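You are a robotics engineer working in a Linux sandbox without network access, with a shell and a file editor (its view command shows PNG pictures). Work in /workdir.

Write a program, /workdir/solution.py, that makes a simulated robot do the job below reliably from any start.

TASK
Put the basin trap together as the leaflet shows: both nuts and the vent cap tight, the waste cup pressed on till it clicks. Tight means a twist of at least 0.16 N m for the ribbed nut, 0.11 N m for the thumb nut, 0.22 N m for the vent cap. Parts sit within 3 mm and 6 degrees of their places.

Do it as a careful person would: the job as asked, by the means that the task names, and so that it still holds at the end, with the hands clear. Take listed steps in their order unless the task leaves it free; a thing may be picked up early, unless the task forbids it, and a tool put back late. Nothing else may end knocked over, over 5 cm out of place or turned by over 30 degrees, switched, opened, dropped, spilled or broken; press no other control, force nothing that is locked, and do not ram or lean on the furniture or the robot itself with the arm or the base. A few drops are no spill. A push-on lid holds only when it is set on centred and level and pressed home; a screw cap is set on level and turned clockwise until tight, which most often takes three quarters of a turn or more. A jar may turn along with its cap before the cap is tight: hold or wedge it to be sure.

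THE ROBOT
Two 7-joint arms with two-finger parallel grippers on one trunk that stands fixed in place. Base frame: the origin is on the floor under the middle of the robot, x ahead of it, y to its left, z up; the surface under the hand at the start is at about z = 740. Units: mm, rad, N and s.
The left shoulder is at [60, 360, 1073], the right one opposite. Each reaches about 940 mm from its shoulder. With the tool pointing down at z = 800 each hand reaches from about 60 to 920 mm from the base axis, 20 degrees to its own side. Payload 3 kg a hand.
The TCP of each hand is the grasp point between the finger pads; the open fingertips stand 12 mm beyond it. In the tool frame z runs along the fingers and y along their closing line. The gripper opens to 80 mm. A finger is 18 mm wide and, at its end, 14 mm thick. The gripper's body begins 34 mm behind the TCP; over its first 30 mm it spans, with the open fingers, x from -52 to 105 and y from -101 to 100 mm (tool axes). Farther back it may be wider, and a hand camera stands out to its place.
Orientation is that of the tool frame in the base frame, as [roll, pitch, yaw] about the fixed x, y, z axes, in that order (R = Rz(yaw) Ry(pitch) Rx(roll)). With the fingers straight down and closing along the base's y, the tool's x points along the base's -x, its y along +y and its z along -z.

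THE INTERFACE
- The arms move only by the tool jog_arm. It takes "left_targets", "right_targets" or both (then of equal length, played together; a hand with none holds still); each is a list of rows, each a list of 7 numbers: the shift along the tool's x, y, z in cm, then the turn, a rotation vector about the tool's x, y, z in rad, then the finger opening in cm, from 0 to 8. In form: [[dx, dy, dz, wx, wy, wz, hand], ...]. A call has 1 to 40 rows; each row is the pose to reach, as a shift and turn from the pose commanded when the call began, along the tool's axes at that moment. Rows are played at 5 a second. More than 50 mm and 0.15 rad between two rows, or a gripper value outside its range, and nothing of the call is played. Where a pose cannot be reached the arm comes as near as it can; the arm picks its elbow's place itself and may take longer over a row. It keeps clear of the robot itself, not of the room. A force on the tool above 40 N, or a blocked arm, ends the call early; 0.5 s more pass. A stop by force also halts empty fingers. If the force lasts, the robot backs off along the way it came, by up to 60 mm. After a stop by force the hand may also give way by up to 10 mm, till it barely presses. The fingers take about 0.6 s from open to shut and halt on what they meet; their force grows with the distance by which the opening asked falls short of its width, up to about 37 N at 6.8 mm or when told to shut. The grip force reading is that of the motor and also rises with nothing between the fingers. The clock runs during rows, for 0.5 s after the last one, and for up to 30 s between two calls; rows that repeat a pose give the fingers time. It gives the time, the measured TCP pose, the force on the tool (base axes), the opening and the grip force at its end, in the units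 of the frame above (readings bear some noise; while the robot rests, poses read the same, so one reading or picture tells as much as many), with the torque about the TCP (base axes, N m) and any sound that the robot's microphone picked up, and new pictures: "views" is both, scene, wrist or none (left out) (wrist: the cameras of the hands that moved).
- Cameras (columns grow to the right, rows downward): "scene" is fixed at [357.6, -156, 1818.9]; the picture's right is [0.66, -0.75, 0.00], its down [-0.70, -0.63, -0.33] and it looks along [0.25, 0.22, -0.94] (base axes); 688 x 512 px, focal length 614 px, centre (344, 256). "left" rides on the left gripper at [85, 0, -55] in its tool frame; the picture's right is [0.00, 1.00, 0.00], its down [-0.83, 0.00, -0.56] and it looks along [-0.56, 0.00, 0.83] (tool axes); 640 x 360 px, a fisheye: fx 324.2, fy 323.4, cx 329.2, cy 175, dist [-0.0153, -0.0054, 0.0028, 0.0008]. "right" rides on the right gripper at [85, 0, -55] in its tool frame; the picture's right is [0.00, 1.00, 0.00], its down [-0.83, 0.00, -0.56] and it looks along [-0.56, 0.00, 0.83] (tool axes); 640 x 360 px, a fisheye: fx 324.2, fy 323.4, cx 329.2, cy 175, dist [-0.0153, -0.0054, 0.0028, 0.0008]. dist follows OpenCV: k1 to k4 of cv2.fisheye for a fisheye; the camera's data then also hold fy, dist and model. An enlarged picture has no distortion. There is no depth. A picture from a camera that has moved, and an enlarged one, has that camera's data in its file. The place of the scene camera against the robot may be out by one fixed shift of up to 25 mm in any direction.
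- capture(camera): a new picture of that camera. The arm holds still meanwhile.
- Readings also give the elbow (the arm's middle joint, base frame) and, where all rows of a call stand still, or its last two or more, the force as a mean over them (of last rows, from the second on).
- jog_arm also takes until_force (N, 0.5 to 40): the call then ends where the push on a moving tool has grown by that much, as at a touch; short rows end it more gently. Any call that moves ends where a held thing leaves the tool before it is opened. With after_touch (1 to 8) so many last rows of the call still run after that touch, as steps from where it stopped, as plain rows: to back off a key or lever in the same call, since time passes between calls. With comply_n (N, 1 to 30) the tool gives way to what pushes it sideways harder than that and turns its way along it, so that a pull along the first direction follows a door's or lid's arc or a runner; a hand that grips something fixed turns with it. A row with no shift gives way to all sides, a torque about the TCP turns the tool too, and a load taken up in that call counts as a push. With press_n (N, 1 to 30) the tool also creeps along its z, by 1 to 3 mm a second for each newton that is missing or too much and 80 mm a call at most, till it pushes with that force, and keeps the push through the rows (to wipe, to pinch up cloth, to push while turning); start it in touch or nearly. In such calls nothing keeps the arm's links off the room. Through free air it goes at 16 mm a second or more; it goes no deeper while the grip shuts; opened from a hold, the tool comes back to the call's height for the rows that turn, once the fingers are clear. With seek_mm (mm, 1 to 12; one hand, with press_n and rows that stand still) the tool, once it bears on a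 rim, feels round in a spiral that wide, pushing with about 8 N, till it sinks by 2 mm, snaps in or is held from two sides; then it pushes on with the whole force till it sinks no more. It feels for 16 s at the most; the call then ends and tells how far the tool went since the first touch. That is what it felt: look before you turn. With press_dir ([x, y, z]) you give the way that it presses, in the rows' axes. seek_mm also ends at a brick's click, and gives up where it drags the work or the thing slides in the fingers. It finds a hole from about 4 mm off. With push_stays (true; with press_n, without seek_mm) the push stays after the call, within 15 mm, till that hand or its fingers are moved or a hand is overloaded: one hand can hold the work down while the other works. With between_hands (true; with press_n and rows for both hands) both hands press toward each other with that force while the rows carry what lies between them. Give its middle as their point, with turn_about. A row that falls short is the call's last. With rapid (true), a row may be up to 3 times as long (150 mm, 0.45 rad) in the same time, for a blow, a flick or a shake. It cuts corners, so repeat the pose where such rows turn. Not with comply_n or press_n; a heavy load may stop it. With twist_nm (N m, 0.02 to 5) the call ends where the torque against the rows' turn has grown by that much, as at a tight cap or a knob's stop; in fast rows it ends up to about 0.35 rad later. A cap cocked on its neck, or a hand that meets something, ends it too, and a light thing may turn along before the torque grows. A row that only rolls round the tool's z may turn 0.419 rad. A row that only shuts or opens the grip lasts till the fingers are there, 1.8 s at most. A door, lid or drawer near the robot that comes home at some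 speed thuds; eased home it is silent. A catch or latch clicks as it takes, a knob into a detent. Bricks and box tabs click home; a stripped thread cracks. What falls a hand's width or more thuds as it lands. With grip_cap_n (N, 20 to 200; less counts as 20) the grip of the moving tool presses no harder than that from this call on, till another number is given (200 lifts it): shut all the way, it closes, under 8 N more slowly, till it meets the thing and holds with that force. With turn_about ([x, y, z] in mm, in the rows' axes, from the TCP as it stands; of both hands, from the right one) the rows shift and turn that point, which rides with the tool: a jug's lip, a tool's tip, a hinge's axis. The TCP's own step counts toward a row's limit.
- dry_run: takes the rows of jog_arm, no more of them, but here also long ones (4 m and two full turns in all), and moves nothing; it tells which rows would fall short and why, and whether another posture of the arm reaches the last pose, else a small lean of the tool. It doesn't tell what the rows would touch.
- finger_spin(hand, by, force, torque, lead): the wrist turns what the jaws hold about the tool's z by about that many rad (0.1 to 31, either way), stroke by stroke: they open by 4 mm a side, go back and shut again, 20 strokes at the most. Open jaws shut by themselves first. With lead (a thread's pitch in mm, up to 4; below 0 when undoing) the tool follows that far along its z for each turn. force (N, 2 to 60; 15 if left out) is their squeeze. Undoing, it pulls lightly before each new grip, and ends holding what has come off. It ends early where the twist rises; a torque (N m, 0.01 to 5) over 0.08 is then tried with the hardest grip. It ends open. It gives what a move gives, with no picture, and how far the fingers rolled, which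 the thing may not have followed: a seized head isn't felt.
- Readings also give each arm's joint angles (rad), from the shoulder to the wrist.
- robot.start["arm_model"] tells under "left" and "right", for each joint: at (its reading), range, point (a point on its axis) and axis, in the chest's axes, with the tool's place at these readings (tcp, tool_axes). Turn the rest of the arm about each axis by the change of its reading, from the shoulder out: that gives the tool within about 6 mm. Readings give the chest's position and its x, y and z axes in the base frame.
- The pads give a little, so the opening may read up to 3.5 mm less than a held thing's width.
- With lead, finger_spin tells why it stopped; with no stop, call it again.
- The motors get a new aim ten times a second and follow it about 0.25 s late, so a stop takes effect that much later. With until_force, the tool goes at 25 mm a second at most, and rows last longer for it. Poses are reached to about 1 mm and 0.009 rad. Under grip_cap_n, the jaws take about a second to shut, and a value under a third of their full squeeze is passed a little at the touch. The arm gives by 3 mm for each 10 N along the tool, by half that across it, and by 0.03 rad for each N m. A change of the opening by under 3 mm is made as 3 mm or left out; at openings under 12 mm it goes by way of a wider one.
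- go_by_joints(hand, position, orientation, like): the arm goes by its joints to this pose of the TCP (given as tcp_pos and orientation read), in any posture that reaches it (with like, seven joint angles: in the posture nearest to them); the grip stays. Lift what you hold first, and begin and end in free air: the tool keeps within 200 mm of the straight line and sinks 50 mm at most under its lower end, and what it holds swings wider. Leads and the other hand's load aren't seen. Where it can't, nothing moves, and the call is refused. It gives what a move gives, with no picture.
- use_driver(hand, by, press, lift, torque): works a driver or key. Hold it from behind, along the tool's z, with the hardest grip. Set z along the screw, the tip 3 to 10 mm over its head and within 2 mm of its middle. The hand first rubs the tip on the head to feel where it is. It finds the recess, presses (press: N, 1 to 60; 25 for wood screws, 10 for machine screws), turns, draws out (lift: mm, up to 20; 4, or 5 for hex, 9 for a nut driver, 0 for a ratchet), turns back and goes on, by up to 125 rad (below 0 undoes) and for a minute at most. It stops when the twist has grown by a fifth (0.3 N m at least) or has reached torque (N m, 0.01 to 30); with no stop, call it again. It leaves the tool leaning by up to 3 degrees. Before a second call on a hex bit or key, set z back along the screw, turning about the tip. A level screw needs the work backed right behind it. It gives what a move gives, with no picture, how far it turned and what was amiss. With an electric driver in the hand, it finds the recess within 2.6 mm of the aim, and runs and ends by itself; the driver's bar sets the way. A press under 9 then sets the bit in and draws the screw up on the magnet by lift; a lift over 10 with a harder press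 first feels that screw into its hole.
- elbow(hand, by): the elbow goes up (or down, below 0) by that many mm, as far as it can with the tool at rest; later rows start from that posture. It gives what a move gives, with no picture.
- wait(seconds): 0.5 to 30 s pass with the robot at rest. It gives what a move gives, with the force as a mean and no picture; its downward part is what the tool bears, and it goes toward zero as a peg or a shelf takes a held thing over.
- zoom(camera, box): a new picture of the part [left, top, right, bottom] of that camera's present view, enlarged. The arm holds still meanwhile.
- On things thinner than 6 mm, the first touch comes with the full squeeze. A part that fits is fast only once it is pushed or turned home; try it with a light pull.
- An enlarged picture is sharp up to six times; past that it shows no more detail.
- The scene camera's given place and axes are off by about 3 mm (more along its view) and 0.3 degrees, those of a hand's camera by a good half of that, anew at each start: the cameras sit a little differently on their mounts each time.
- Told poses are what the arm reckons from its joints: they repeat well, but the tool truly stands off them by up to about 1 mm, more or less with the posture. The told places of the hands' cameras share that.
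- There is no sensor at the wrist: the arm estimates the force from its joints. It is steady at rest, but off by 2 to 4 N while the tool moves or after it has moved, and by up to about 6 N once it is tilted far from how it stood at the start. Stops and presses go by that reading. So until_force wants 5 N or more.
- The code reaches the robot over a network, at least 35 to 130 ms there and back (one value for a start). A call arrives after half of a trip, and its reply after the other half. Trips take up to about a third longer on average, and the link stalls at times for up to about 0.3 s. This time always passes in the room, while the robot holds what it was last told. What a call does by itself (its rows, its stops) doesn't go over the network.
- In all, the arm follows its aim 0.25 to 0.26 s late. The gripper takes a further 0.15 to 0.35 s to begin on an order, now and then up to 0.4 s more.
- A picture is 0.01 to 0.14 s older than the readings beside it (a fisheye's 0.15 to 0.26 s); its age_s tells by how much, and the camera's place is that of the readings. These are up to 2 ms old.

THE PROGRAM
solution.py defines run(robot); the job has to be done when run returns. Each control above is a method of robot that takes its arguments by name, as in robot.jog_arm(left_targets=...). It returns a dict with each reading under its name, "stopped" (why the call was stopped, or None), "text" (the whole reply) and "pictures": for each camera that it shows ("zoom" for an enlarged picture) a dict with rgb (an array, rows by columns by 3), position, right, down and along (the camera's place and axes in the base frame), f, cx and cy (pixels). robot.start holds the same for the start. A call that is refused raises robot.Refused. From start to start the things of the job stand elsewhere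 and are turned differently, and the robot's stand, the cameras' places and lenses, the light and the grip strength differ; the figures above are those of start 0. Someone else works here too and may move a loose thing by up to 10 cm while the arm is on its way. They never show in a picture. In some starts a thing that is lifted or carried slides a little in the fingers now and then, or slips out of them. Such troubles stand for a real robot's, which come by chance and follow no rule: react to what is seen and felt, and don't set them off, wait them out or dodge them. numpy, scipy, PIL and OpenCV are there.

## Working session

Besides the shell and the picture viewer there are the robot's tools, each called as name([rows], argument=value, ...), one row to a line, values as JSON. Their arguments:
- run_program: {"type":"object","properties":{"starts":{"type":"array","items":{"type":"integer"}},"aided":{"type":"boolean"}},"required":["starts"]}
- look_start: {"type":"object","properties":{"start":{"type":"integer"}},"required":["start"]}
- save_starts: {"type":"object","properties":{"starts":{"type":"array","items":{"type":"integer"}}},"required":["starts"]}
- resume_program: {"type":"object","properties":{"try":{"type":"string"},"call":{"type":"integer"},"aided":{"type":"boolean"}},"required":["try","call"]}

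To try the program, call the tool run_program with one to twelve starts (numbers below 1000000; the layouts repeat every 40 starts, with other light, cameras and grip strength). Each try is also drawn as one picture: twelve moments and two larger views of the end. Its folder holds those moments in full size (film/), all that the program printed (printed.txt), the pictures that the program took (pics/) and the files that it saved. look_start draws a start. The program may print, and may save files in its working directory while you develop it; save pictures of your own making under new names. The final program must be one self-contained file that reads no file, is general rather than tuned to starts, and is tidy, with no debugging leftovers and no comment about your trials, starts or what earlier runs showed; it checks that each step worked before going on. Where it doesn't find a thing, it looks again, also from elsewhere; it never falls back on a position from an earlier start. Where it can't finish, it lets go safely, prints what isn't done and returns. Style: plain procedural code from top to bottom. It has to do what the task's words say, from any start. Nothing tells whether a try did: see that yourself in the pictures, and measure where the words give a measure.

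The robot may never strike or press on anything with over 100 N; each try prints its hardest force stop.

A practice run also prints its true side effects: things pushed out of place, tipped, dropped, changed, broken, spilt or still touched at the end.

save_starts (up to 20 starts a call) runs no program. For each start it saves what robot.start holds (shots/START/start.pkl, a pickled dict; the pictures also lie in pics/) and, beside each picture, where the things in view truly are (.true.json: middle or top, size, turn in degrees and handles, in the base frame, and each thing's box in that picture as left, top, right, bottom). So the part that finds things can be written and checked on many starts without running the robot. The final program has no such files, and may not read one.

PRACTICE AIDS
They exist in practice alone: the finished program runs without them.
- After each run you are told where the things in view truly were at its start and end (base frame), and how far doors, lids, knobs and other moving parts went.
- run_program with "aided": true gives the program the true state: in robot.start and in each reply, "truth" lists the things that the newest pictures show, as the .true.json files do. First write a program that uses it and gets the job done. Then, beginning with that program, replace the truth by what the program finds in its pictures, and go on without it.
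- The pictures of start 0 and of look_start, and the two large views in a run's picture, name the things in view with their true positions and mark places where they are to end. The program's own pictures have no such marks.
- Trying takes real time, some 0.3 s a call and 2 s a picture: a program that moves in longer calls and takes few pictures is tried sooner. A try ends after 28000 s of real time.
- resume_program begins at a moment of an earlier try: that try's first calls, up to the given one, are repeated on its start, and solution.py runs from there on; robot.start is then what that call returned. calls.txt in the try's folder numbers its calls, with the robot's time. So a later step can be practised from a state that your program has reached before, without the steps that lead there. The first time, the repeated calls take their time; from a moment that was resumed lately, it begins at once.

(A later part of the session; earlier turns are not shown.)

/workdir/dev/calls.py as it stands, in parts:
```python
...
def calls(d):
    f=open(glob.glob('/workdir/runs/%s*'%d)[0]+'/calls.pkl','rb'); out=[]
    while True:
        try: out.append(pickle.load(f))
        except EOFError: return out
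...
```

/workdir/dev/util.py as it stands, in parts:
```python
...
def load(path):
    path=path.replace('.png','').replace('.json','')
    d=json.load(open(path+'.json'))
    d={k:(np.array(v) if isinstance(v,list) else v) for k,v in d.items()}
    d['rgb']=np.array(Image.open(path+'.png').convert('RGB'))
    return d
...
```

```bash
cd /workdir; cat src/70_take.py
```

```text
# ---------------------------------------------------------------- taking and putting down

LEANS = np.linspace(-1.5, 0.8, 24)


def wall_span(name):
    """From where to where, as radii, a pair of flat pads holds a ring's wall."""
    return np.sqrt(BORE[name] ** 2 - 64), RADIUS[name]


def grip_width(name, axis, closing):
    """How wide a part, or a ring's wall, is between pads that close along this line."""
    if name in RINGS or upright(axis):
        return GRIP[name][1]
    skew = abs(axis @ closing)
    square = np.sqrt(1.0001 - skew ** 2)
    return min(2 * RADIUS[name] * square + HEIGHT[name] * skew, (2 * RADIUS[name] + 24 * skew) / square)


def open_for(name, axis=UP, closing=None):
    """How far the jaws stand open to go round a part or a ring's wall."""
    if name in RINGS:
        return np.ptp(wall_span(name)) + (9 if upright(axis) else 14)
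    return min(grip_width(name, axis, closing) + (15 if upright(axis) else 22), 80)


def on_neck(name, foot):
    rim = PARTS[STEPS[name].neck][0]
    return np.linalg.norm((foot - rim)[:2]) < 25 and foot[2] > rim[2] - 45


def neck_and_parts(name):
    """The neck of a part and all parts that go on it."""
    return [STEPS[name].neck] + [other for other in STEPS if STEPS[other].neck == STEPS[name].neck]


def grip_place(name, foot, axis, axes, aside=0.0, lift=0.0):
    """Where the tool holds a part when it has these axes.

    A tilted ring is taken at the higher of two sides; where it has caught on a neck, the fingertips stay over that."""
    pointing, closing = axes[:, 2], axes[:, 1]
    lowest, caught = FINGERTIP * -pointing[2] + 9 * np.hypot(*pointing[:2]), on_neck(name, foot)
    if name in RINGS:
        side = closing if upright(axis) or closing[:2] @ axis[:2] < 0 else -closing
        foot = foot + unit(side - axis * (side @ axis)) * np.mean(wall_span(name))
    if upright(axis):
        return foot + axis * GRIP[name][0] + UP * (lowest + lift) + (aside * axes[:, 0] - 4 * pointing) * [1, 1, 0]
    if name in RINGS:
        at = foot - pointing * (GRIP[name][0] + FINGERTIP)
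        return at + UP * caught * max(PARTS[STEPS[name].neck][0][2] + STEPS[name].set_on + 2.5 + lowest - at[2], 0)
    at, z = foot + axis * WAIST[name] - 3 * pointing, hull_points(name, foot, axis)[:, 2]
    return np.r_[at[:2], max(at[2], z.min() + 1.5 + lift + lowest, z.max() - 30)]


def grips(hand, name, foot, axis, parts, leans, shift=(0, 0), skew=0.0):
    """The choices of gripping a part that lies among these other parts: so many mm aside and higher than is best,
    and so far askew of a part that has fallen over."""
    yaws = easy_yaw(hand, foot) + np.linspace(-2.5, 2.5, 51 if len(leans) == 1 else 31)
    if on_its_side(axis) and (name not in RINGS or on_neck(name, foot)):
        yaws = np.arctan2(axis[1], axis[0]) + np.array([0, np.pi]) + np.pi / 2 * (name in RINGS) + skew
    frames = np.array([tool_axes(yaw, lean) for lean in leans for yaw in yaws])
    if grip_width(name, axis, frames[0][:, 1]) > 70:
        return []
    if name in RINGS and not upright(axis):
        shares = np.linspace(0, max(1 - 0.35 * on_neck(name, foot) / tilt_of(axis), 0), 5)
        frames = np.vstack([swing(UP, unit(axis * share + UP * (1 - share))) @ frames for share in shares])
    ats = np.array([grip_place(name, foot, axis, axes, *shift) for axes in frames])
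    field, floor = heights(parts, [name]), min(ground(foot), hull_points(name, foot, axis)[:, 2].min() + 3)
    if on_neck(name, foot):
        field, floor = heights(parts, neck_and_parts(name)), TABLE
        field[field < PARTS[STEPS[name].neck][0][2] + 1] = TABLE
    merits = ease(hand, ats, frames, tool_points(open_for(name, axis, frames[0][:, 1]) + 4), field, floor)
    merits -= 15 * (1 + frames[..., 2] @ axis) if name in RINGS else 4 * np.abs(frames[:, 2, 0]) + min(np.abs(shift).sum() / 2, 3)
    behind = ((hull_points(name, foot, axis) - ats[:, None]) @ frames)[..., 2].min(1) < 2.5 - PALM
    return [Pose(hand, *choice) for choice in zip(ats[~behind], frames[~behind], merits[~behind])]


def any_grips(name, without=()):
    """All grips that the hands can get on a part where it lies, if some others were not there; the easiest come last."""
    (foot, axis), parts = PARTS[name], {other: pose for other, pose in PARTS.items() if other not in without}
    few = (-0.6, -0.4, -0.2, 0, 0.2, 0.4)
    if on_neck(name, foot):
        ways = [([0], (0, 0))]
    elif name in RINGS:
        ways = [(few, (0, 0))]
    elif upright(axis):
        ways = [(LEANS, (0, 0)), *[(few, (aside, 4)) for aside in (-4, 0, 4)]]
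    else:
        ways = [(LEANS, (0, 0)), *[([0], (0, 12))] * (RADIUS[name] > 15)]
        ways += [(few, (0, 0), skew) for skew in np.radians(range(-75, 91, 15)) if skew and on_its_side(axis)]
    choices = [grip for hand in ARMS for way in ways for grip in grips(hand, name, foot, axis, parts, *way)]
    return sorted((grip for grip in choices if grip.ease >= 0), key=lambda grip: grip.ease)


def over_neck(hand, name, parts, side=1):
    """The choices of holding a part where it is set on. A ring is held at this side of it, tipped at first and then level.

    An arm is stretched to its last few millimetres only where the other one would be, too."""
    rim, field = PARTS[STEPS[name].neck][0], heights(parts, neck_and_parts(name))
    at = rim + UP * (STEPS[name].set_on + GRIP[name][0] + FINGERTIP + 8 * (name in RINGS))
    spare = min(max(within_reach(each, at, tool_axes(0))[1] for each in ARMS) - 6, 7)
    if name not in RINGS:
        return poses_over(hand, at, tool_points(open_for(name)), field, rim[2], spare)
    aside = side * np.mean(wall_span(name))
    poses = poses_over(hand, at, tool_points(40), field, rim[2], spare, aside)
    frames = np.array([pose.axes for pose in poses]) @ turn([-side * HOOK[name], 0, 0])
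    tipped = ease(hand, at + aside * frames[..., 1], frames, tool_points(40), field, rim[2], spare)
    return [pose._replace(ease=min(pose.ease, other)) for pose, other in zip(poses, tipped)]


def straight_grip(name, foot, axis, parts):
    """The easiest grip from straight above by a hand that also gets to the part's neck, if the part can be set on so."""
    options = []
    for hand in ARMS:
        there = easiest(over_neck(hand, name, parts))
        if there and (upright(axis) or name in RINGS):
            options += [grip._replace(ease=min(grip.ease, there.ease) + 0.3 * max(grip.ease, there.ease))
                        for grip in grips(hand, name, foot, axis, parts, [0]) if grip.ease >= 0]
    return easiest(options)


def hold_of(name, foot, axis, at, axes):
    """How a part would sit in the tool. The pads turn a ring's wall square to them."""
    holds = {'name': name, 'foot': (foot - at) @ axes, 'axis': axis @ axes, 'width': grip_width(name, axis, axes[:, 1])}
    if name in RINGS and not upright(axis):
        holds['foot'] = np.array([0, np.copysign(np.mean(wall_span(name)), holds['foot'][1]), FINGERTIP + GRIP[name][0]])
        holds['axis'] = unit(holds['axis'] * [1, 0, 1] - 0.05 * UP)
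    return holds


def aim_at(robot, name, grip):
    """Looks at a part from over a grip, and gives the grip as it suits the part's true place."""
    foot, axis = PARTS[name]
    fit = measure(robot, grip.hand, name, foot, axis, sideways=9, depth=1.5, tilt=0 if level(axis) else 0.2, above=-99)
    if fit.share < 0.62:
        raise forget(name)
    yaw = turn(UP * (np.arctan2(*fit.axis[1::-1]) - np.arctan2(*axis[1::-1])) * on_its_side(axis))
    middle, eye = middle_of(name, foot, axis), hand_camera(grip.hand)['position']
    sight = middle_of(name, fit.foot, fit.axis) - eye
    seen = eye + sight * (middle[2] - eye[2]) / sight[2]
    PARTS[name] = seen + yaw @ (foot - middle), yaw @ axis
    return grip._replace(at=seen + yaw @ (grip.at - middle), axes=yaw @ grip.axes)


def take(robot, name, grip):
    """Grips a part and lifts it."""
    hand, arm, axis = grip.hand, ARMS[grip.hand], PARTS[name][1]
    over = max(hull_points(name, *PARTS[name])[:, 2].max() + FINGERTIP + 18 - grip.at[2], 25)
    opening = open_for(name, axis, grip.axes[:, 1])
    travel(robot, hand, grip.at + UP * over, grip.axes, opening)
    _, at, axes, _ = aim_at(robot, name, grip)
    move(robot, hand, at + UP * (over - 12), axes, rest=1)
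    if name in RINGS:
        stopped = move(robot, hand, at - UP * 5, axes, step=4, until_force=5)
        touched = arm['at'][2] + GRIP[name][0] - at[2] if stopped else 0
        at = at + UP * touched
        clear = touched < 3.5 and not move(robot, hand, at, axes, rest=2)
    else:
        move(robot, hand, at, axes, step=5, rest=2, until_force=8)
        clear = arm['at'][2] < at[2] + 2.5
    if clear:
        move(robot, hand, at, axes, 0, rest=4, grip_cap_n=20 if name in RINGS else 200)
    gripped = abs(arm['width'] - GRIP[name][1]) < 2.6 if name in RINGS or upright(axis) else arm['width'] > 4
    if not (clear and gripped):
        move(robot, hand, opening=opening, rest=3)
        move(robot, hand, at + UP * over, axes, step=8)
        raise forget(name)
    arm['holds'] = dict(hold_of(name, *PARTS.pop(name), arm['at'], arm['axes']), width=arm['width'])
    if move(robot, hand, at + UP * 25, axes, step=8, until_force=15 if on_neck(name, at) else None):
        LAST_SEEN[name] = at
        let_go(robot, hand, over)
        raise Trouble(f'the {TITLE[name]} is stuck')


def check_load(robot, hand):
    """Measures how a part sits in the fingers."""
    arm, holds = ARMS[hand], ARMS[hand]['holds']
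    for reach, tilt in ((3, 0.12), (10, 0.5)):
        fit = measure(robot, hand, holds['name'], *load_pose(hand), sideways=reach, depth=reach, tilt=tilt)
        if fit.share > 0.65:
            holds.update(foot=(fit.foot - arm['at']) @ arm['axes'], axis=fit.axis @ arm['axes'])
            return
    raise Trouble(f"the {TITLE[holds['name']]} is not to be made out in the fingers")


def let_go(robot, hand, rise):
    """Opens the jaws a little and draws the hand up by so many mm. A finger inside the gasket keeps off the cup's stud."""
    arm = ARMS[hand]
    holds, arm['holds'] = arm['holds'], None
    at, axes, name = arm['at'], arm['axes'], holds and holds['name']
    move(robot, hand, at, axes, RELEASE.get(name, arm['width'] + 13), rest=6)
    if name == 'gasket':
        at = at - axes[:, 1] * np.sign(holds['foot'][1])
        move(robot, hand, at, axes)
    move(robot, hand, at + UP * rise, axes, step=8)


def free_spots(name, near):
    """Places on the bare table with room for a part and the fingers round it; the nearest and handiest come first."""
    free = (cv2.morphologyEx(BARE.astype(np.uint8), cv2.MORPH_CLOSE, np.ones((25, 25), np.uint8)) > 0) & (heights(PARTS, [name]) <= TABLE)
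    room_round = cv2.distanceTransform(np.pad(free, 1).astype(np.uint8), cv2.DIST_L2, 3)[1:-1:10, 1:-1:10] * CELL
    wide = room_round > RADIUS[name] + 40
    spots, rim = GRID[::10, ::10][wide], PARTS[STEPS[name].neck][0]
    cost = (np.linalg.norm(spots - near[:2], axis=1) + 2 * np.linalg.norm(spots - rim[:2] + [150, 0], axis=1)
            - 3 * np.minimum(room_round[wide], 110))
    return [np.r_[spot, TABLE] for spot in spots[np.argsort(cost)]]


def landing(holds, lean):
    """For a held part that is put down at this lean: the height of the tool over the table, and how badly it turns out."""
    name, axes = holds['name'], tool_axes(0, lean)
    part = (hull_points(name, holds['foot'], holds['axis']) @ axes[2]).min()
    height = max(-part, FINGERTIP * np.cos(lean) + 9 * abs(np.sin(lean)) + 1, 6 - (HAND @ axes[2]).min())
    tilt = round(np.degrees(tilt_of(axes @ holds['axis'])))
    rests = RESTS[name][np.clip([tilt, tilt - 8, tilt + 8], 0, 180)]
    return height, 30 * rests.max() + 12 * abs(np.radians(tilt) - rests[0]) + 1.5 * (height + part) + abs(lean)


def stand(hand, holds, spot, lean):
    """The best pose at this lean in which a hand puts a part on a spot.

    A part that stays on its side is laid with its top toward the robot, where the hand can lean furthest over it."""
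    frames = np.array([tool_axes(easy_yaw(hand, spot) + yaw, lean) for yaw in np.linspace(-2.4, 2.4, 17)])
    ats = spot + UP * landing(holds, lean)[0] - frames @ middle_of(holds['name'], holds['foot'], holds['axis']) * [1, 1, 0]
    merits = ease(hand, ats + UP, frames, tool_points(holds['width'] + 15, holds), heights(PARTS, [holds['name']]), TABLE)
    merits += (merits >= 0) * 8 * (1 - (frames @ holds['axis'])[:, 0])
    return easiest(Pose(hand, *choice) for choice in zip(ats, frames, merits))


def put_down(robot, down):
    """Puts the part that a hand holds on the table."""
    arm, name = ARMS[down.hand], ARMS[down.hand]['holds']['name']
    travel(robot, down.hand, down.at + UP * 20, down.axes)
    move(robot, down.hand, down.at - UP * 5, down.axes, step=4, until_force=6)
    foot, axis = load_pose(down.hand)
    let_go(robot, down.hand, max(hull_points(name, foot, axis)[:, 2].max() + 30 - arm['at'][2], 25))
    PARTS[name] = np.r_[foot[:2], TABLE], UP
    if tilt_of(axis) > 0.3:
        LAST_SEEN[name] = middle_of(name, foot, axis)


def push_leaflet(robot, place):
    """Makes room at a place just before the leaflet: slides the nearer end of it back a little, but only once."""
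    middle, yaw = FIXTURES['leaflet']
    x, y, _ = (place - middle) @ turn(UP * yaw)
    if 'leaflet' in PUSHED or x < -230 or abs(y) > 280:
        return False
    ways = [(placed('leaflet', [-118, np.copysign(end, y), 40]), tool_axes(yaw + skew, lean))
            for end in (190, 170) for skew in (-0.5, 0, 0.5) for lean in (0.2, 0.35, 0.5)]
    (ats, frames), push, poses = (np.array(column) for column in zip(*ways)), turn(UP * yaw) @ [78, 0, 0], []
    for hand in ARMS:
        before = ease(hand, ats, frames, tool_points(0), heights(PARTS), TABLE)
        after = ease(hand, ats + push, frames, tool_points(0), heights(PARTS, ['leaflet']), TABLE)
        poses += [Pose(hand, *choice) for choice in zip(ats, frames, np.minimum(before, after))]
    pose = easiest(poses)
    if not pose:
        return False
    travel(robot, pose.hand, pose.at, pose.axes, 0)
    PUSHED.append('leaflet')
    move(robot, pose.hand, pose.at + push, pose.axes, step=4, until_force=12)
    move(robot, pose.hand, pose.at, pose.axes, step=10)
    views = look_at(robot, placed('leaflet', [(-96, -170, 0), (-96, 170, 0)])[:, :2].tolist())
    FIXTURES['leaflet'] = find_fixture(views, 'leaflet', np.linalg.norm(GRID - middle[:2], axis=-1) < 60)[:2]
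    return True


def ways_to_bring(name):
    """Grips on a part, each with a lean at which to put it down, and what that costs; the cheapest come first."""
    best = {(grip.hand, *np.round(PARTS[name][1] @ grip.axes, 2)): grip for grip in any_grips(name)}
    ways = []
    for grip in best.values():
        holds = hold_of(name, *PARTS[name], grip.at, grip.axes)
        askew = abs(holds['axis'][1])
        leans = LEANS if askew < 0.1 else [-np.arcsin(grip.axes[2, 0])]
        for cost, lean in sorted((landing(holds, lean)[1], lean) for lean in leans)[:2]:
            ways.append((cost + 8 * askew - grip.ease / 2, grip, holds, lean))
    return sorted(ways, key=lambda way: way[0])


def cost_of_next_round(name, spot, axis):
    """How badly the next round turns out at best, for a part that is let go on this spot with this axis."""
    axis = leaning(RESTS[name][round(np.degrees(tilt_of(axis)))], np.arctan2(axis[1], axis[0]))
    if name in RINGS or not on_its_side(axis):
        return 0
    foot = laid(name, spot, axis)
    choices = [grip for hand in ARMS for grip in grips(hand, name, foot, axis, PARTS, LEANS[::2]) if grip.ease >= 0]
    return min((landing(hold_of(name, foot, axis, grip.at, grip.axes), lean)[1] for grip in choices for lean in LEANS[::3]), default=80)


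def bring(robot, name, later):
    """Puts a part more upright if it has fallen, and on a spot where it can be taken from straight above,
    also once the parts stand as in later. Tells whether a way to do so was found."""
    ways, plans = ways_to_bring(name), []
    handy = (spot for spot in free_spots(name, PARTS[name][0])[:60] if straight_grip(name, spot, UP, later))
    spots = [spot for _, spot in zip(range(8), handy)] if ways else []
    for cost, grip, holds, lean in ways[:60]:
        for k, spot in enumerate(spots):
            down = stand(grip.hand, holds, spot, lean)
            if down:
                more = cost_of_next_round(name, spot, down.axes @ holds['axis'])
                plans.append((cost + k - down.ease / 2 + more / 2, grip, spot, lean, down))
        if len(plans) > (0 if upright(PARTS[name][1]) else 60):
            break
    if plans:
        cost, grip, spot, lean, down = min(plans, key=lambda plan: plan[0])
        take(robot, name, grip)
        put_down(robot, stand(grip.hand, ARMS[grip.hand]['holds'], spot, lean) or down)
    return bool(plans)


def make_room(robot, name):
    """Moves what keeps the hands from a part: a neighbour, or else the leaflet. Tells whether it did."""
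    foot = PARTS[name][0]
    gaps = {other: np.linalg.norm(PARTS[other][0] - foot) for other in STEPS if other in PARTS and other not in (name, *MOUNTED)}
    near = sorted((other for other in gaps if gaps[other] < 140), key=gaps.get)
    for k, other in enumerate(near):
        if any_grips(name, near[:k + 1]) and bring(robot, other, PARTS):
            return True
    return push_leaflet(robot, foot)


def fetch(robot, name):
    """Takes a part so that it can be set on; one that has fallen or stands badly is first put right. Gives the hand."""
    for _ in range(7):
        if name in LAST_SEEN:
            search(robot, name)
        grip = straight_grip(name, *PARTS[name], PARTS)
        if grip:
            take(robot, name, grip)
            return grip.hand
        if not (bring(robot, name, PARTS) or make_room(robot, name)):
            LAST_SEEN[name] = middle_of(name, *PARTS[name])
            break
    raise Trouble(f'no hand gets at the {TITLE[name]}')


def clear_away(robot):
    """Puts whatever a hand still holds on the table."""
    for hand, arm in ARMS.items():
        if arm['holds']:
            lean = min(LEANS, key=lambda lean: landing(arm['holds'], lean)[1])
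            downs = (stand(hand, arm['holds'], spot, lean) for spot in free_spots(arm['holds']['name'], arm['at'])[:60])
            down = next(filter(None, downs), None)
            if not down:
                raise Trouble(f"there is no room to put the {TITLE[arm['holds']['name']]} down")
            put_down(robot, down)
```

```bash
cd /workdir; cat src/80_mount.py; cat dev/mk.sh; cat dev/log.py
```

```text
# ---------------------------------------------------------------- putting together

def home_of(name):
    return PARTS[STEPS[name].neck][0] + UP * STEPS[name].home


def at_turn_of(name):
    """How the parts will stand when this one's turn has come."""
    return {**PARTS, **{other: (home_of(other), UP) for other in steps_before(name)}}


def sits(name):
    """Tells whether a part is on its neck at least as far as the hand brings it."""
    (foot, axis), step = PARTS[name], STEPS[name]
    off, tilt = foot - PARTS[step.neck][0], tilt_of(axis)
    return np.hypot(*off[:2]) < (8 if name == 'gasket' else 4.5) and tilt < 0.3 and off[2] + RADIUS[name] * np.sin(tilt) < step.set_on + 3


def set_on(robot, hand, name):
    """Lowers the part that a hand holds onto its neck, as far as it goes without force, and lets go of it."""
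    arm, step, hook = ARMS[hand], STEPS[name], HOOK.get(name, 0)
    rim, guide = PARTS[step.neck][0], PARTS[step.guide][0]
    aim = np.r_[guide[:2], rim[2] + step.clear]
    axes = max(over_neck(hand, name, PARTS, -np.sign(arm['holds']['foot'][1])), key=lambda pose: pose.ease).axes
    far = unit(axes @ arm['holds']['foot'] * [1, 1, 0]) * (hook > 0)
    wanted = unit(UP + far * hook)
    axes = swing(axes @ arm['holds']['axis'], wanted) @ axes
    travel(robot, hand, aim + UP * 40 - axes @ arm['holds']['foot'], axes)
    for nudge in ((0, 0, 0), (0, 0, 0), (1.2, 0, 0), (-1.2, 0, 0), (0, 1.2, 0), (0, -1.2, 0)):
        check_load(robot, hand)
        if angle_between(load_pose(hand)[1], wanted) > 0.04:
            axes = swing(load_pose(hand)[1], wanted) @ arm['axes']
            if tilt_of(-axes[:, 2]) > 0.35:
                raise Trouble(f'the {TITLE[name]} has tipped in the fingers')
            move(robot, hand, aim + UP * 40 - axes @ arm['holds']['foot'], axes, rest=3)
        fit = measure(robot, hand, step.guide, guide, depth=0.3, above=HEIGHT[step.guide] - 25)
        if fit.share > 0.65:
            aim[:2] = fit.foot[:2]
        at = aim + axes @ (nudge - arm['holds']['foot'])
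        move(robot, hand, at + UP * (3 + 20 * hook) + 2 * far, axes, step=10, rest=2)
        if hook:
            move(robot, hand, at + UP * 0.3 + 2 * far, axes, step=2, rest=1)
            move(robot, hand, at + UP * 0.3 - 0.5 * far, axes, rest=1)
        move(robot, hand, at + UP * (step.set_on - step.clear - 2) - 0.5 * far, axes, step=4, until_force=6)
        if load_pose(hand)[0][2] < rim[2] + step.set_on + 1.8:
            break
        move(robot, hand, at + UP * 40, axes, step=10, rest=3)
    else:
        raise Trouble(f'the {TITLE[name]} does not go on')
    if hook:
        back, tip = swing(wanted, unit(UP + far * hook / 4)), arm['at'] + axes[:, 2] * FINGERTIP + 3 * far
        move(robot, hand, tip + back @ (arm['at'] - tip) - UP * 0.5, back @ axes, rest=1)
    if name in ('nut', 'cap'):
        spin(robot, hand, name, 3, lead=THREADS[name][1])
    let_go(robot, hand, 35)
    PARTS[name] = np.r_[aim[:2], rim[2] + step.set_on], UP


def press_down(robot, hand, name, yaw, opening, face, force):
    """Presses with both fingertips on a part's face, which lies so far over its foot."""
    step = STEPS[name]
    at = np.r_[PARTS[step.guide][0][:2], home_of(name)[2] + face + FINGERTIP]
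    over, axes = at + UP * (step.clear - step.home + HEIGHT[name] - face + 8), tool_axes(easy_yaw(hand, at) + yaw)
    travel(robot, hand, over, axes)
    move(robot, hand, over, axes, opening, rest=4)
    move(robot, hand, at - UP * (1 + 0.6 * force), axes, step=3, until_force=force)
    move(robot, hand, over, axes, step=10)


def centre_gasket(robot, hand, yaw):
    """Closes the jaws round the cup's flange, which pushes a gasket that lies off its middle back over it."""
    at = np.r_[PARTS['cup'][0][:2], home_of('gasket')[2] + FINGERTIP - 1]
    axes = tool_axes(easy_yaw(hand, at) + yaw)
    travel(robot, hand, at + UP * 45, axes, 80)
    if not move(robot, hand, at, axes, step=5, rest=2, until_force=6):
        move(robot, hand, at, axes, 2 * RADIUS['gasket'] + 1, rest=5)
        move(robot, hand, at, axes, 70, rest=4)
    move(robot, hand, at + UP * 45, axes, step=10)


def in_place(robot, hand, name):
    """Tells whether a part sits where it belongs, and if so notes it as mounted."""
    home = home_of(name)
    pose = viewpoints(name, home)[hand]
    travel(robot, hand, pose.at, pose.axes, 80)
    picture = close_up(robot, hand, hull_points(name, home, UP, HEIGHT[name] - 35), 8)
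    fits = [fit_part(picture, name, home, UP, 5, 5, tilt, HEIGHT[name] - 35, stack_under(name, home)) for tilt in (0, 0.15)]
    fit = max(fits, key=lambda fit: fit.support)
    top = home + UP * HEIGHT[name]
    sight = unit(fit.foot + fit.axis * HEIGHT[name] - picture['position'])
    seen = picture['position'] + sight * (top[2] - picture['position'][2]) / sight[2]
    good = (fit.share > 0.62 and colour_share(picture, ARMS[hand]['table tint'], name, fit) > 0.3
            and np.linalg.norm(seen - top) < 2.6 and abs(fit.foot[2] - home[2]) < 4 and tilt_of(fit.axis) < 0.07)
    if good:
        PARTS[name] = seen - UP * HEIGHT[name], UP
        MOUNTED.append(name)
    return good


def spin(robot, hand, name, by, **lead):
    """Turns a part clockwise by so many rad, or till the twist is well over what counts as tight. Tells whether it is."""
    reply = note(robot.finger_spin(hand=hand, by=by, force=25, torque=THREADS[name][0], **lead))
    ARMS[hand].update(holds=None, opening=ARMS[hand]['width'])
    return 'twist' in (reply['stopped'] or '')


def screw_tight(robot, hand, name):
    """Screws down a part that sits on its thread. The pipe keeps the palm from following the ribbed nut down."""
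    arm, foot = ARMS[hand], PARTS[name][0]
    axes = tool_axes(easy_yaw(hand, foot))
    at = grip_place(name, foot, UP, axes) - UP * 8 * (name == 'nut')
    over = np.r_[at[:2], PARTS[STEPS[name].neck][0][2] + max(STEPS[name].clear + 8, STEPS[name].set_on + HEIGHT[name]) + 22]
    travel(robot, hand, over, axes, open_for(name))
    if not move(robot, hand, at + UP * 9, axes, step=4, until_force=6):
        move(robot, hand, at, axes, step=1.5, rest=2, until_force=5)
    move(robot, hand, opening=0, rest=4, grip_cap_n=200)
    lead = {} if name == 'nut' else {'lead': THREADS[name][1]}
    tight = abs(arm['width'] - GRIP[name][1]) < 3 and any(spin(robot, hand, name, 20, **lead) for _ in range(9))
    move(robot, hand, opening=max(arm['width'], open_for(name)), rest=3)
    move(robot, hand, over, step=10)
    if not tight:
        raise forget(name)


def side_holds(hand, other):
    """Ways for a hand to come at the waste cup from the side while the other one works over it: path, axes and joints."""
    cup = PARTS['cup'][0] + UP * 17.5
    frames = np.repeat([tool_axes(yaw, lean) for lean in (1.5, 1.3) for yaw in np.radians(np.arange(-120, 25, 6))], 40, 0)
    low, high = ARMS[hand]['model']['range'].T
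    joints = np.random.default_rng(0).uniform(low + 0.3, high - 0.3, (len(frames), 7))
    over = cup[None] + UP * 55, tool_axes(easy_yaw(other, cup))[None]
    working = arm_points(other, elbow_up(other, *over)[0], np.zeros((0, 3)))[0, ::20] + UP * 30
    field, merit, path = heights(PARTS, neck_and_parts('cup')), 0.7 + frames[:, 2, 2], []
    for back, up in ((2, 0), (70, 0), (70, 90), (70, 180), (70, 250)):
        ats = cup - back * frames[..., 2] + UP * up
        joints, leeway = solve_joints(hand, ats, frames, joints)
        kept = room(arm_points(hand, joints, tool_points(60)), field, TABLE)
        merit = np.minimum(merit, np.minimum(leeway, 0.1 + kept / 20 - (kept < 3)))
        if not path:
            links = chain(hand, joints)[0]
            links = links[:, 3:4] + np.linspace(0, 1, 5)[:, None] * (links[:, 4:5] - links[:, 3:4])
            merit = np.minimum(merit, np.linalg.norm(links[:, :, None] - working, axis=3).min((1, 2)) / 150 - 0.8)
            merit = np.minimum(merit, links[:, 0, 1] * np.sign(ARMS[hand]['shoulder'][1]) / 300 - 0.4)
        good = merit > 0.1
        frames, joints, merit, path = frames[good], joints[good], merit[good], [each[good] for each in path + [ats]]
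        if not good.any():
            return []
    near = np.linalg.norm(joints - ARMS[hand]['joints'], axis=1)
    return [([ats[k] for ats in path], frames[k], joints[k]) for k in np.argsort(0.03 * near - merit)[:6]]


def hold_cup(robot, hand, ways):
    """Takes the waste cup from the side, so that it can't turn."""
    arm = ARMS[hand]
    for path, axes, joints in ways:
        if go_by_joints(robot, hand, path[-1], axes, joints):
            break
    else:
        raise Trouble(f'the {hand} hand finds no way to the waste cup')
    arm['steadies'] = path, axes
    stopped = move(robot, hand, path[1], axes, 62, step=20, rest=2)
    stopped = stopped or move(robot, hand, path[0], axes, step=5, rest=2, until_force=8)
    if np.linalg.norm(arm['at'] - path[0]) > 3:
        raise Trouble(f'the {hand} hand does not get at the waste cup ({stopped or "out of reach"})')
    move(robot, hand, path[0], axes, 0, rest=5, grip_cap_n=200)
    if abs(arm['width'] - 40) > 3:
        raise Trouble(f'the {hand} hand has no hold on the waste cup')


def leave_cup(robot, hand):
    arm = ARMS[hand]
    path, axes = arm.pop('steadies')
    move(robot, hand, opening=62, rest=5)
    move(robot, hand, np.r_[path[1][:2], max(arm['at'][2], path[1][2])], axes, step=10)
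    move(robot, hand, path[-1], axes, step=20)
    at, axes = resting_pose(hand)
    joints = elbow_up(hand, at[None], axes[None])[0][0]
    if not any(go_by_joints(robot, hand, at + shift, axes, joints) for shift in ([0, 0, 60], [100, 0, 60], [200, 0, 100])):
        raise Trouble(f'the {hand} hand finds no way back')


def screw_thumb_nut(robot):
    """The cup and its pipe turn freely, so one hand holds the cup while the other turns the nut. Gives the latter."""
    for hand, holder in (('right', 'left'), ('left', 'right')):
        ways = easiest(over_neck(hand, 'thumb', PARTS)) and side_holds(holder, hand)
        if ways:
            break
    else:
        raise Trouble('the waste cup can not be held')
    for each in ARMS:
        park(robot, each)
    try:
        hold_cup(robot, holder, ways)
        screw_tight(robot, hand, 'thumb')
    finally:
        park(robot, hand)
        if 'steadies' in ARMS[holder]:
            leave_cup(robot, holder)
    return hand


def nearest_hand(name):
    """Of the hands that get over a part's place, the one that is nearer to it."""
    return min(viewpoints(name, home_of(name)), key=lambda hand: np.linalg.norm(ARMS[hand]['at'] - home_of(name)))


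def finish(robot, name):
    """Screws or presses home a part that sits on its neck, if it needs that. Tells whether it is then in its place."""
    hand = nearest_hand(name)
    if name == 'thumb':
        hand = screw_thumb_nut(robot)
    elif name in THREADS:
        screw_tight(robot, hand, name)
    elif name == 'cup':
        for force in (30, 36, 40):
            if not CLICKS:
                press_down(robot, hand, name, 0, 43.5, 39.2, force)
    return (name != 'cup' or CLICKS) and in_place(robot, hand, name)


def mount(robot, name):
    """Does one step of the leaflet, or what is left of it."""
    if name in LAST_SEEN:
        search(robot, name)
    if sits(name):
        for yaw in (0, 1.57) if name == 'gasket' else ():
            centre_gasket(robot, nearest_hand(name), yaw)
        for yaw in (0, 1.57) if name in RINGS else ():
            press_down(robot, nearest_hand(name), name, yaw, 2 * BORE[name] + 2, HEIGHT[name], 6)
        if finish(robot, name):
            return
        LAST_SEEN[name] = PARTS[name][0]
    hand = fetch(robot, name)
    CLICKS.clear()
    set_on(robot, hand, name)
    if not finish(robot, name):
        raise forget(name)


def make_handy(robot, name):
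    """Moves a part that could not be taken from straight above when its turn comes."""
    for _ in range(3):
        if name in LAST_SEEN:
            search(robot, name)
        if (straight_grip(name, *PARTS[name], at_turn_of(name)) or bring(robot, name, at_turn_of(name))
                or not make_room(robot, name)):
            return


def persist(robot, tries, job, *args):
    """Does a job with empty hands, trying again after a trouble. Tells whether it got done."""
    for _ in range(tries):
        try:
            clear_away(robot)
            job(robot, *args)
            return True
        except (Trouble, robot.Refused) as trouble:
            print(f'Trouble: {trouble}.')
    return False


def run(robot):
    read_start(robot)
    if (persist(robot, 3, survey) and all(persist(robot, 3, calibrate, hand) for hand in ARMS)
            and persist(robot, 3, measure_necks)):
        for name in STEPS:
            if name not in LAST_SEEN:
                persist(robot, 3, make_handy, name)
        for name in STEPS:
            if not persist(robot, 8, mount, name):
                break
    for hand in ARMS:
        persist(robot, 2, park, hand)
    left = [TITLE[name] for name in STEPS if name not in MOUNTED]
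    print('Not mounted: ' + ', '.join(left) if left else 'The trap is put together.')
#!/bin/bash
# dev build: src + logging (+ extra file given as argument); 'final' = src only
cd /workdir
if [ "$1" = final ]; then cat src/*.py > solution.py; else cat src/*.py $1 dev/log.py > solution.py; fi
python3 -m py_compile solution.py && python3 dev/lint.py


# ---- development only
import pickle as _pk, time as _tm, sys as _sys, traceback as _tb
np.set_printoptions(suppress=True,linewidth=250,precision=2)
_N={'inlet pipe':'pipe','blue washer':'washer','red ring':'ring','valve seat':'seat','valve float':'float','black gasket':'gasket','strainer':'strainer','drain cover':'cover','ribbed nut':'nut','vent cap':'cap','waste cup':'cup','thumb nut':'thumb'}
_calls=open('calls.pkl','wb'); _said=set(); _T={}; _c=[0,0,0.0]; _f=open('log.txt','w')
def _log(*a): print('[%d t%.0f]'%(_c[0],_c[2]),*a,file=_f); _f.flush()
def _who():
    fr=_sys._getframe(2); n=[]
    while fr and len(n)<2:
        x=fr.f_code.co_name
        if x not in('follow','move','pass_over','close_up','measure','call','<lambda>','fit_part','wrapped','<listcomp>','<genexpr>'): n.append(x)
        fr=fr.f_back
    return '<'.join(n)
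class _Spy:
    def __init__(s,r): s.r=r; s.start=r.start; s.Refused=r.Refused
    def __getattr__(s,name):
        fn=getattr(s.r,name)
        def call(**k):
            try: r=fn(**k)
            except s.r.Refused as e: _log(name,'REFUSED',e); raise
            _c[0]+=1; _c[2]=r.get('time_s',_c[2])
            for t in r.get('truth',[]) or []:
                if t['name'] in _N:
                    n=_N[t['name']]; old=_T.get(n); _T[n]=(_c[0],t)
                    if old and n in MOUNTED and n in THREADS and t['yaw']!=old[1]['yaw']: _log('YAW',n,old[1]['yaw'],'->',t['yaw'])
            if name in('zoom','capture'): return r
            _pk.dump((_c[0],name,_who(),k,{a:b for a,b in r.items() if a not in('pictures','truth','text')}),_calls); _calls.flush()
            h=k.get('hand') or ('left' if 'left_targets' in k else 'right')
            extra=[l[:160] for l in r['text'].split('\n') if not l.startswith(('left_','right_','chest','time_s','stops so far','left joints','right joints','truth'))]
            extra=['TOUCH' if 'changed by as much' in e else e for e in extra if not e.startswith('stops so far') and not('leant' in e and e in _said)]; _said.update(extra)
            opts={a:b for a,b in k.items() if a in('until_force','by','lead','torque','press_n')}
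            if extra or opts or name!='jog_arm' or 'travel' not in _who():
                _log(_who(),name if name!='jog_arm' else '',h[0],np.array(r[h+'_tcp_pos']),'w',r[h+'_width'],'F',np.array(r[h+'_ft_force']),opts or '',extra or '')
            return r
        return call
def overlay(pic,name,foot,axis,above=-12,stack=(),text=''):
    im=pic['rgb'].copy(); Fm=swing(UP,axis)
    if 'hidden' in pic: im[pic['hidden']>0]=im[pic['hidden']>0]//2+np.uint8([60,0,0])
    P,T,W=visible_edges(name,(pic['position']-foot)@Fm,above,stack)
    for (u,v),w in zip(project(pic,foot+P@Fm.T),W):
        if abs(u)<5000 and abs(v)<5000: cv2.circle(im,(int(round(u)),int(round(v))),2,(255,0,255) if w==1 else (0,255,255),-1)
    cv2.putText(im,text,(5,30),0,1,(255,255,0),2)
    return im
_fit=fit_part
def fit_part(picture,name,foot,axis=UP,sideways=6.0,depth=4.0,tilt=0.0,above=-12,stack=()):
    out=_fit(picture,name,foot,axis,sideways,depth,tilt,above,stack); f,a,q,sup=out; _c[1]+=1; who=_who().split('<')[0]
    k=dict(depth=depth,tilt=tilt,above=above,stack=stack)
    cv2.imwrite('fit_%03d_%s.jpg'%(_c[1],name),overlay(picture,name,f,a,above,stack,'%d %s %s %.2f'%(_c[1],name,who,q))[...,::-1],[1,80])
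    p={x:y for x,y in picture.items() if x!='edges'}; p['rgb']=cv2.imencode('.jpg',p['rgb'],[1,97,cv2.IMWRITE_JPEG_SAMPLING_FACTOR,cv2.IMWRITE_JPEG_SAMPLING_FACTOR_444])[1]; p['hidden']=cv2.imencode('.png',p['hidden'])[1]
    h=min(ARMS,key=lambda h:np.linalg.norm(ARMS[h]['at']-picture['position'])); R=ARMS[h]['axes']
    tr=_T.get(name); tr=tr[1] if tr and tr[0]==_c[0] else None
    _pk.dump(dict(pic=p,name=name,foot=foot,axis=axis,sideways=sideways,k=k,out=tuple(out),who=who,tint=ARMS[h].get('table tint'),true=tr),open('fit_%03d_%s.pkl'%(_c[1],name),'wb'))
    col=''
    if name in STEPS and 'table tint' in ARMS[h] and 'inlet' in PARTS: col='col %.2f'%colour_share(picture,ARMS[h]['table tint'],name,out)
    _log('  FIT',_c[1],who,name,f,'d(tool)',np.round((f-foot)@R,1),'tilt',np.round(np.degrees(a@R)[:2],1),'up %.0f'%np.degrees(tilt_of(a)),'share %.2f sup %.0f'%(q,sup),col,' true %s tilt %s'%(tr['centre'],tr['tilt']) if tr else '')
    return out
_as_view=as_view; _v=[0]
def as_view(picture,at,axes,width):
    _v[0]+=1; p=dict(picture,rgb=cv2.imencode('.png',picture['rgb'])[1]); _pk.dump((p,at,axes,width),open('view_%03d.pkl'%_v[0],'wb'))
    cv2.imwrite('view_%03d.jpg'%_v[0],picture['rgb'][...,::-1]); return _as_view(picture,at,axes,width)
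def _state(): return _pk.dumps(dict(ARMS=ARMS,FIXTURES=FIXTURES,PARTS=PARTS,LAST_SEEN=LAST_SEEN,MOUNTED=MOUNTED,BARE=np.packbits(BARE)))
def _wrap(name,after=None):
    fn=globals()[name]
    def wrapped(*a,**k):
        tag=' '.join(x for x in a if isinstance(x,str))
        if name not in('clear_away','find_parts','make_handy'): _log('==',name,tag)
        if name in('mount','screw_thumb_nut','bring'): open('state_%d.pkl'%_c[0],'wb').write(_state())
        try: r=fn(*a,**k)
        except Trouble as t: _log('!! TROUBLE in',name,t); raise
        if after: _log('  ->',after(r,*a))
        return r
    globals()[name]=wrapped
_wrap('mount'); _wrap('make_handy'); _wrap('bring',lambda r,*a:r); _wrap('search',lambda r,robot,n:PARTS[n]); _wrap('in_place',lambda r,*a:bool(r)); _wrap('clear_away'); _wrap('screw_thumb_nut')
_wrap('calibrate',lambda r,robot,h:ARMS[h]['lens_shift'])
_wrap('survey',lambda r,*a:{n:(p[0][:2].round().tolist(),round(float(p[1]),2)) for n,p in FIXTURES.items()})
_wrap('find_parts',lambda r,*a:' '.join('%s%s%.2f%s'%(n,v[0].round().astype(int).tolist(),v[2],'' if v[1][2]>.99 else ' axis %s'%v[1]) for n,v in r.items()))
_run=run
def run(robot):
    t=_tm.time()
    try: _run(_Spy(robot))
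    except Exception: _log(_tb.format_exc()); raise
    _log('END mounted',len(MOUNTED),'real %.0f s cpu %.0f s'%(_tm.time()-t,_tm.process_time()))
```

```bash
cd /workdir; python3 - <<'EOF'
import pickle,glob,collections,re
c=collections.Counter(); heard=collections.Counter(); tq=collections.defaultdict(list)
for f in sorted(glob.glob('runs/0[34]*/calls.pkl')):
    fh=open(f,'rb')
    while True:
        try: n,name,who,k,r=pickle.load(fh)
        except Exception: break
        if r.get('heard'): heard[str(r['heard'])]+=1
        if name=='finger_spin':
            c[(k['torque'],re.sub(r'\d+ N ','N ',str(r['stopped']))[:230])]+=1
for k,v in sorted(c.items()): print(v,k)
print(heard)
EOF
ls runs/042_start123 | grep -v -E "^(fit|view|state)"; cat runs/042_start123/printed.txt
```

```text
64 (0.2, 'None')
28 (0.2, 'the twist at the wrist rose to the torque asked for')
44 (0.3, 'None')
34 (0.3, 'the twist at the wrist rose to the torque asked for')
35 (0.36, 'None')
1 (0.36, 'the force on the tool passed its limit at N (the readings are from after the stop); the commanded pose is now the measured one')
32 (0.36, 'the twist at the wrist rose to the torque asked for')
Counter({'snap': 31, 'thud': 8, 'thud, thud': 2, 'thud, thud, thud': 1})
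calls.pkl
calls.txt
film
film.png
log.txt
pics
printed.txt
solution.py
Trouble: the thumb nut slipped out of the fingers.
Trouble: the thumb nut slipped out of the fingers.
Trouble: the thumb nut slipped out of the fingers.
The trap is put together.
```

```bash
cd /workdir; python3 dev/dig.py 042_start123 | grep -v examine | cut -c1-200 | tail -50; df -h /workdir | tail -1; nproc
```

```text
[97 t257]   FIT 16 aim_at washer [617.64  93.56 756.31] d(tool) [-3.1 -1.5  0.7] tilt [-0.1 -0.3] up 0 share 0.99 sup 68 col 0.85  true [618.0, 93.0, 761.0] tilt 0
[118 t291]   FIT 21 aim_at nut [463.69   2.22 740.12] d(tool) [-4.5 -1.6 -0.1] tilt [-0.1 -0.1] up 0 share 0.96 sup 76 col 0.92  true [464.0, 1.0, 753.0] tilt 0
[137 t404] spin<screw_tight finger_spin l [590.  -34.2 886.1] w 75.5 F [-0.3  0.2 -1. ] {'by': 20, 'torque': 0.3} ['fingers rolled: 15.533', 'strokes: 6']
[138 t429] spin<screw_tight finger_spin l [590.  -34.2 886.4] w 74.5 F [-0.6  0.  -0.9] {'by': 20, 'torque': 0.3} ['fingers rolled: 0.035', 'strokes: 2', 'stopped: TWIST']
[145 t441]   FIT 26 aim_at ring [625.73 333.73 756.31] d(tool) [-3.  -3.1  0.7] tilt [ 0.2 -0.3] up 0 share 0.99 sup 69 col 0.96  true [626.0, 333.0, 759.0] tilt 0
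[173 t494]   FIT 32 check_load seat [ 587.27 -122.54  919.14] d(tool) [-0.2  0.2  4. ] tilt [0.5 0. ] up 0 share 0.97 sup 48 col 0.84  true [588.0, -123.0, 931.0] tilt 0
[178 t501]   FIT 34 check_load seat [ 590.3  -123.65  924.73] d(tool) [-0.3  0.1  0.1] tilt [ 0.7 -0. ] up 1 share 0.94 sup 46 col 0.85  true [591.0, -124.0, 937.0] tilt 0
[183 t508]   FIT 36 check_load seat [ 590.12 -123.86  925.31] d(tool) [ 0.1 -0.1 -0.2] tilt [0.8 0. ] up 1 share 0.95 sup 47 col 0.83  true [590.0, -124.0, 937.0] tilt 0
[226 t656] spin<screw_tight finger_spin r [ 590.2 -123.7  910.6] w 67.6 F [-0.1 -0.1 -0.3] {'by': 20, 'torque': 0.36, 'lead': 3} ['fingers rolled: 15.708', 'strokes: 6']
[227 t680] spin<screw_tight finger_spin r [ 590.1 -125.1  910.4] w 68.0 F [-0.1  0.7 -0.4] {'by': 20, 'torque': 0.36, 'lead': 3} ['fingers rolled: 0.017', 'strokes: 2', 'stopped: TWIST
[235 t694] raise_elbow<park elbow r [ 351.1 -431.1 1122.7] w 80.0 F [ 0.5  0.6 -1.5] {'by': 200} ['right hand out of reach, approached as far as the arm can: row 1']
[238 t701]   FIT 50 aim_at cup [400.99 132.22 739.99] d(tool) [-3.7 -0.8 -0. ] tilt [ 0.2 -0.1] up 0 share 0.95 sup 129 col 0.90  true [402.0, 132.0, 774.0] tilt 0
[253 t733] press_down<finish  l [589.5 -34.3 953.1] w 43.4 F [-1.5  0.8  0.3] {'until_force': 30} ['heard: snap', 'TOUCH']
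[259 t744]   FIT 55 aim_at gasket [620.03 171.86 756.75] d(tool) [-3.3 -2.7  0.3] tilt [-0.2  0.2] up 0 share 0.99 sup 79 col 0.85  true [620.0, 171.0, 760.0] tilt 0
[278 t776]   FIT 60 aim_at strainer [623.12 256.57 756.23] d(tool) [-3.7 -2.4  0.8] tilt [ 0.  -0.3] up 0 share 0.89 sup 59 col 0.70  true [623.0, 256.0, 762.0] tilt 0
[284 t788]   FIT 61 check_load strainer [ 590.05  -35.31 1007.99] d(tool) [-0.9 -0.2  0.5] tilt [-0.4 -0.1] up 0 share 0.73 sup 24 col 0.82  true [590.0, -36.0, 1014.0] tilt 0
[301 t822] travel<set_on  r [ 448.7 -101.   896.5] w 0.0 F [-0.1  0.1 -0.5]  ['heard: thud', 'stopped in row 4 (right hand): the held thing left the tool; the commanded pose is now the measured one']
[301 t822] !! TROUBLE in mount the thumb nut slipped out of the fingers
[301 t822] == search thumb
[311 t846] == bring thumb
[324 t902] == search thumb
[327 t911] raise_elbow<park elbow r [ 353.1 -430.8 1124.2] w 36.4 F [ 0.5 -1.1 -0.4] {'by': 200} ['right hand out of reach, approached as far as the arm can: row 1']
[337 t941] == bring thumb
[341 t965] raise_elbow<travel elbow r [418.6 -38.9 794.4] w 46.6 F [1.2 0.3 1.7] {'by': 200} ['right hand out of reach, approached as far as the arm can: row 1']
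[342 t965]   FIT 83 aim_at thumb [422.72 -47.16 750.67] d(tool) [-1.   0.4  1.3] tilt [-36.9   0.6] up 86 share 0.76 sup 17 col 0.94  true [420.0, -43.0, 753.0] tilt 90
[347 t975] travel<put_down  r [421.6 -41.7 797.9] w 0.0 F [-1.4  0.  -0.9]  ['stopped in row 12 (right hand): the held thing left the tool; the commanded pose is now the measured one']
[347 t975] !! TROUBLE in bring the thumb nut slipped out of the fingers
[347 t975] !! TROUBLE in mount the thumb nut slipped out of the fingers
[347 t975] == search thumb
[350 t983] raise_elbow<park elbow r [ 351.  -430.8 1123.1] w 0.0 F [ 0.2  0.6 -0.8] {'by': 200} ['right hand out of reach, approached as far as the arm can: row 1']
[360 t1012] == bring thumb
[363 t1040] raise_elbow<travel elbow r [471.9 -78.5 782.7] w 46.9 F [0.9 0.8 1. ] {'by': 200} ['right hand out of reach, approached as far as the arm can: row 1']
[372 t1058] == search thumb
[375 t1067] raise_elbow<park elbow r [ 350.  -430.4 1123.3] w 36.4 F [-0.6  0.5 -0.4] {'by': 200} ['right hand out of reach, approached as far as the arm can: row 1']
[386 t1098] == bring thumb
[390 t1119]   FIT 101 aim_at thumb [426.51 -45.82 750.71] d(tool) [-0.8  0.5  1.5] tilt [-37.3   0. ] up 86 share 0.73 sup 17 col 0.92  true [424.0, -41.0, 753.0] tilt 90
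[395 t1129] travel<put_down  r [421.9 -40.3 787. ] w 0.0 F [-0.5 -0.2 -0.5]  ['stopped in row 11 (right hand): the held thing left the tool; the commanded pose is now the measured one']
[395 t1129] !! TROUBLE in bring the thumb nut slipped out of the fingers
[395 t1129] !! TROUBLE in mount the thumb nut slipped out of the fingers
[395 t1129] == search thumb
[398 t1137] raise_elbow<park elbow r [ 351.6 -431.2 1122.6] w 0.0 F [-0.8  0.4  0.9] {'by': 200} ['right hand out of reach, approached as far as the arm can: row 1']
[435 t1304] spin<screw_tight finger_spin r [589.5 -34.6 972.9] w 38.2 F [ 0.1  1.8 -0.4] {'by': 20, 'torque': 0.2, 'lead': 1} ['fingers rolled: 18.151', 'strokes: 7']
[436 t1368] spin<screw_tight finger_spin r [589.7 -34.2 969.6] w 38.2 F [ 1.   1.5 -1.5] {'by': 20, 'torque': 0.2, 'lead': 1} ['fingers rolled: 15.708', 'strokes: 6']
[437 t1406] spin<screw_tight finger_spin r [589.9 -34.6 969.4] w 37.8 F [-0.4  1.2 -1. ] {'by': 20, 'torque': 0.2, 'lead': 1} ['fingers rolled: 3.84', 'strokes: 4', 'stopped: TWIST']
[466 t1468] END mounted 12 real 1632 s cpu 148 s
Trouble: the thumb nut slipped out of the fingers.
Trouble: the thumb nut slipped out of the fingers.
Trouble: the thumb nut slipped out of the fingers.
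The trap is put together.

/dev/vda        252G  4.2G   77G   6% /
2
```

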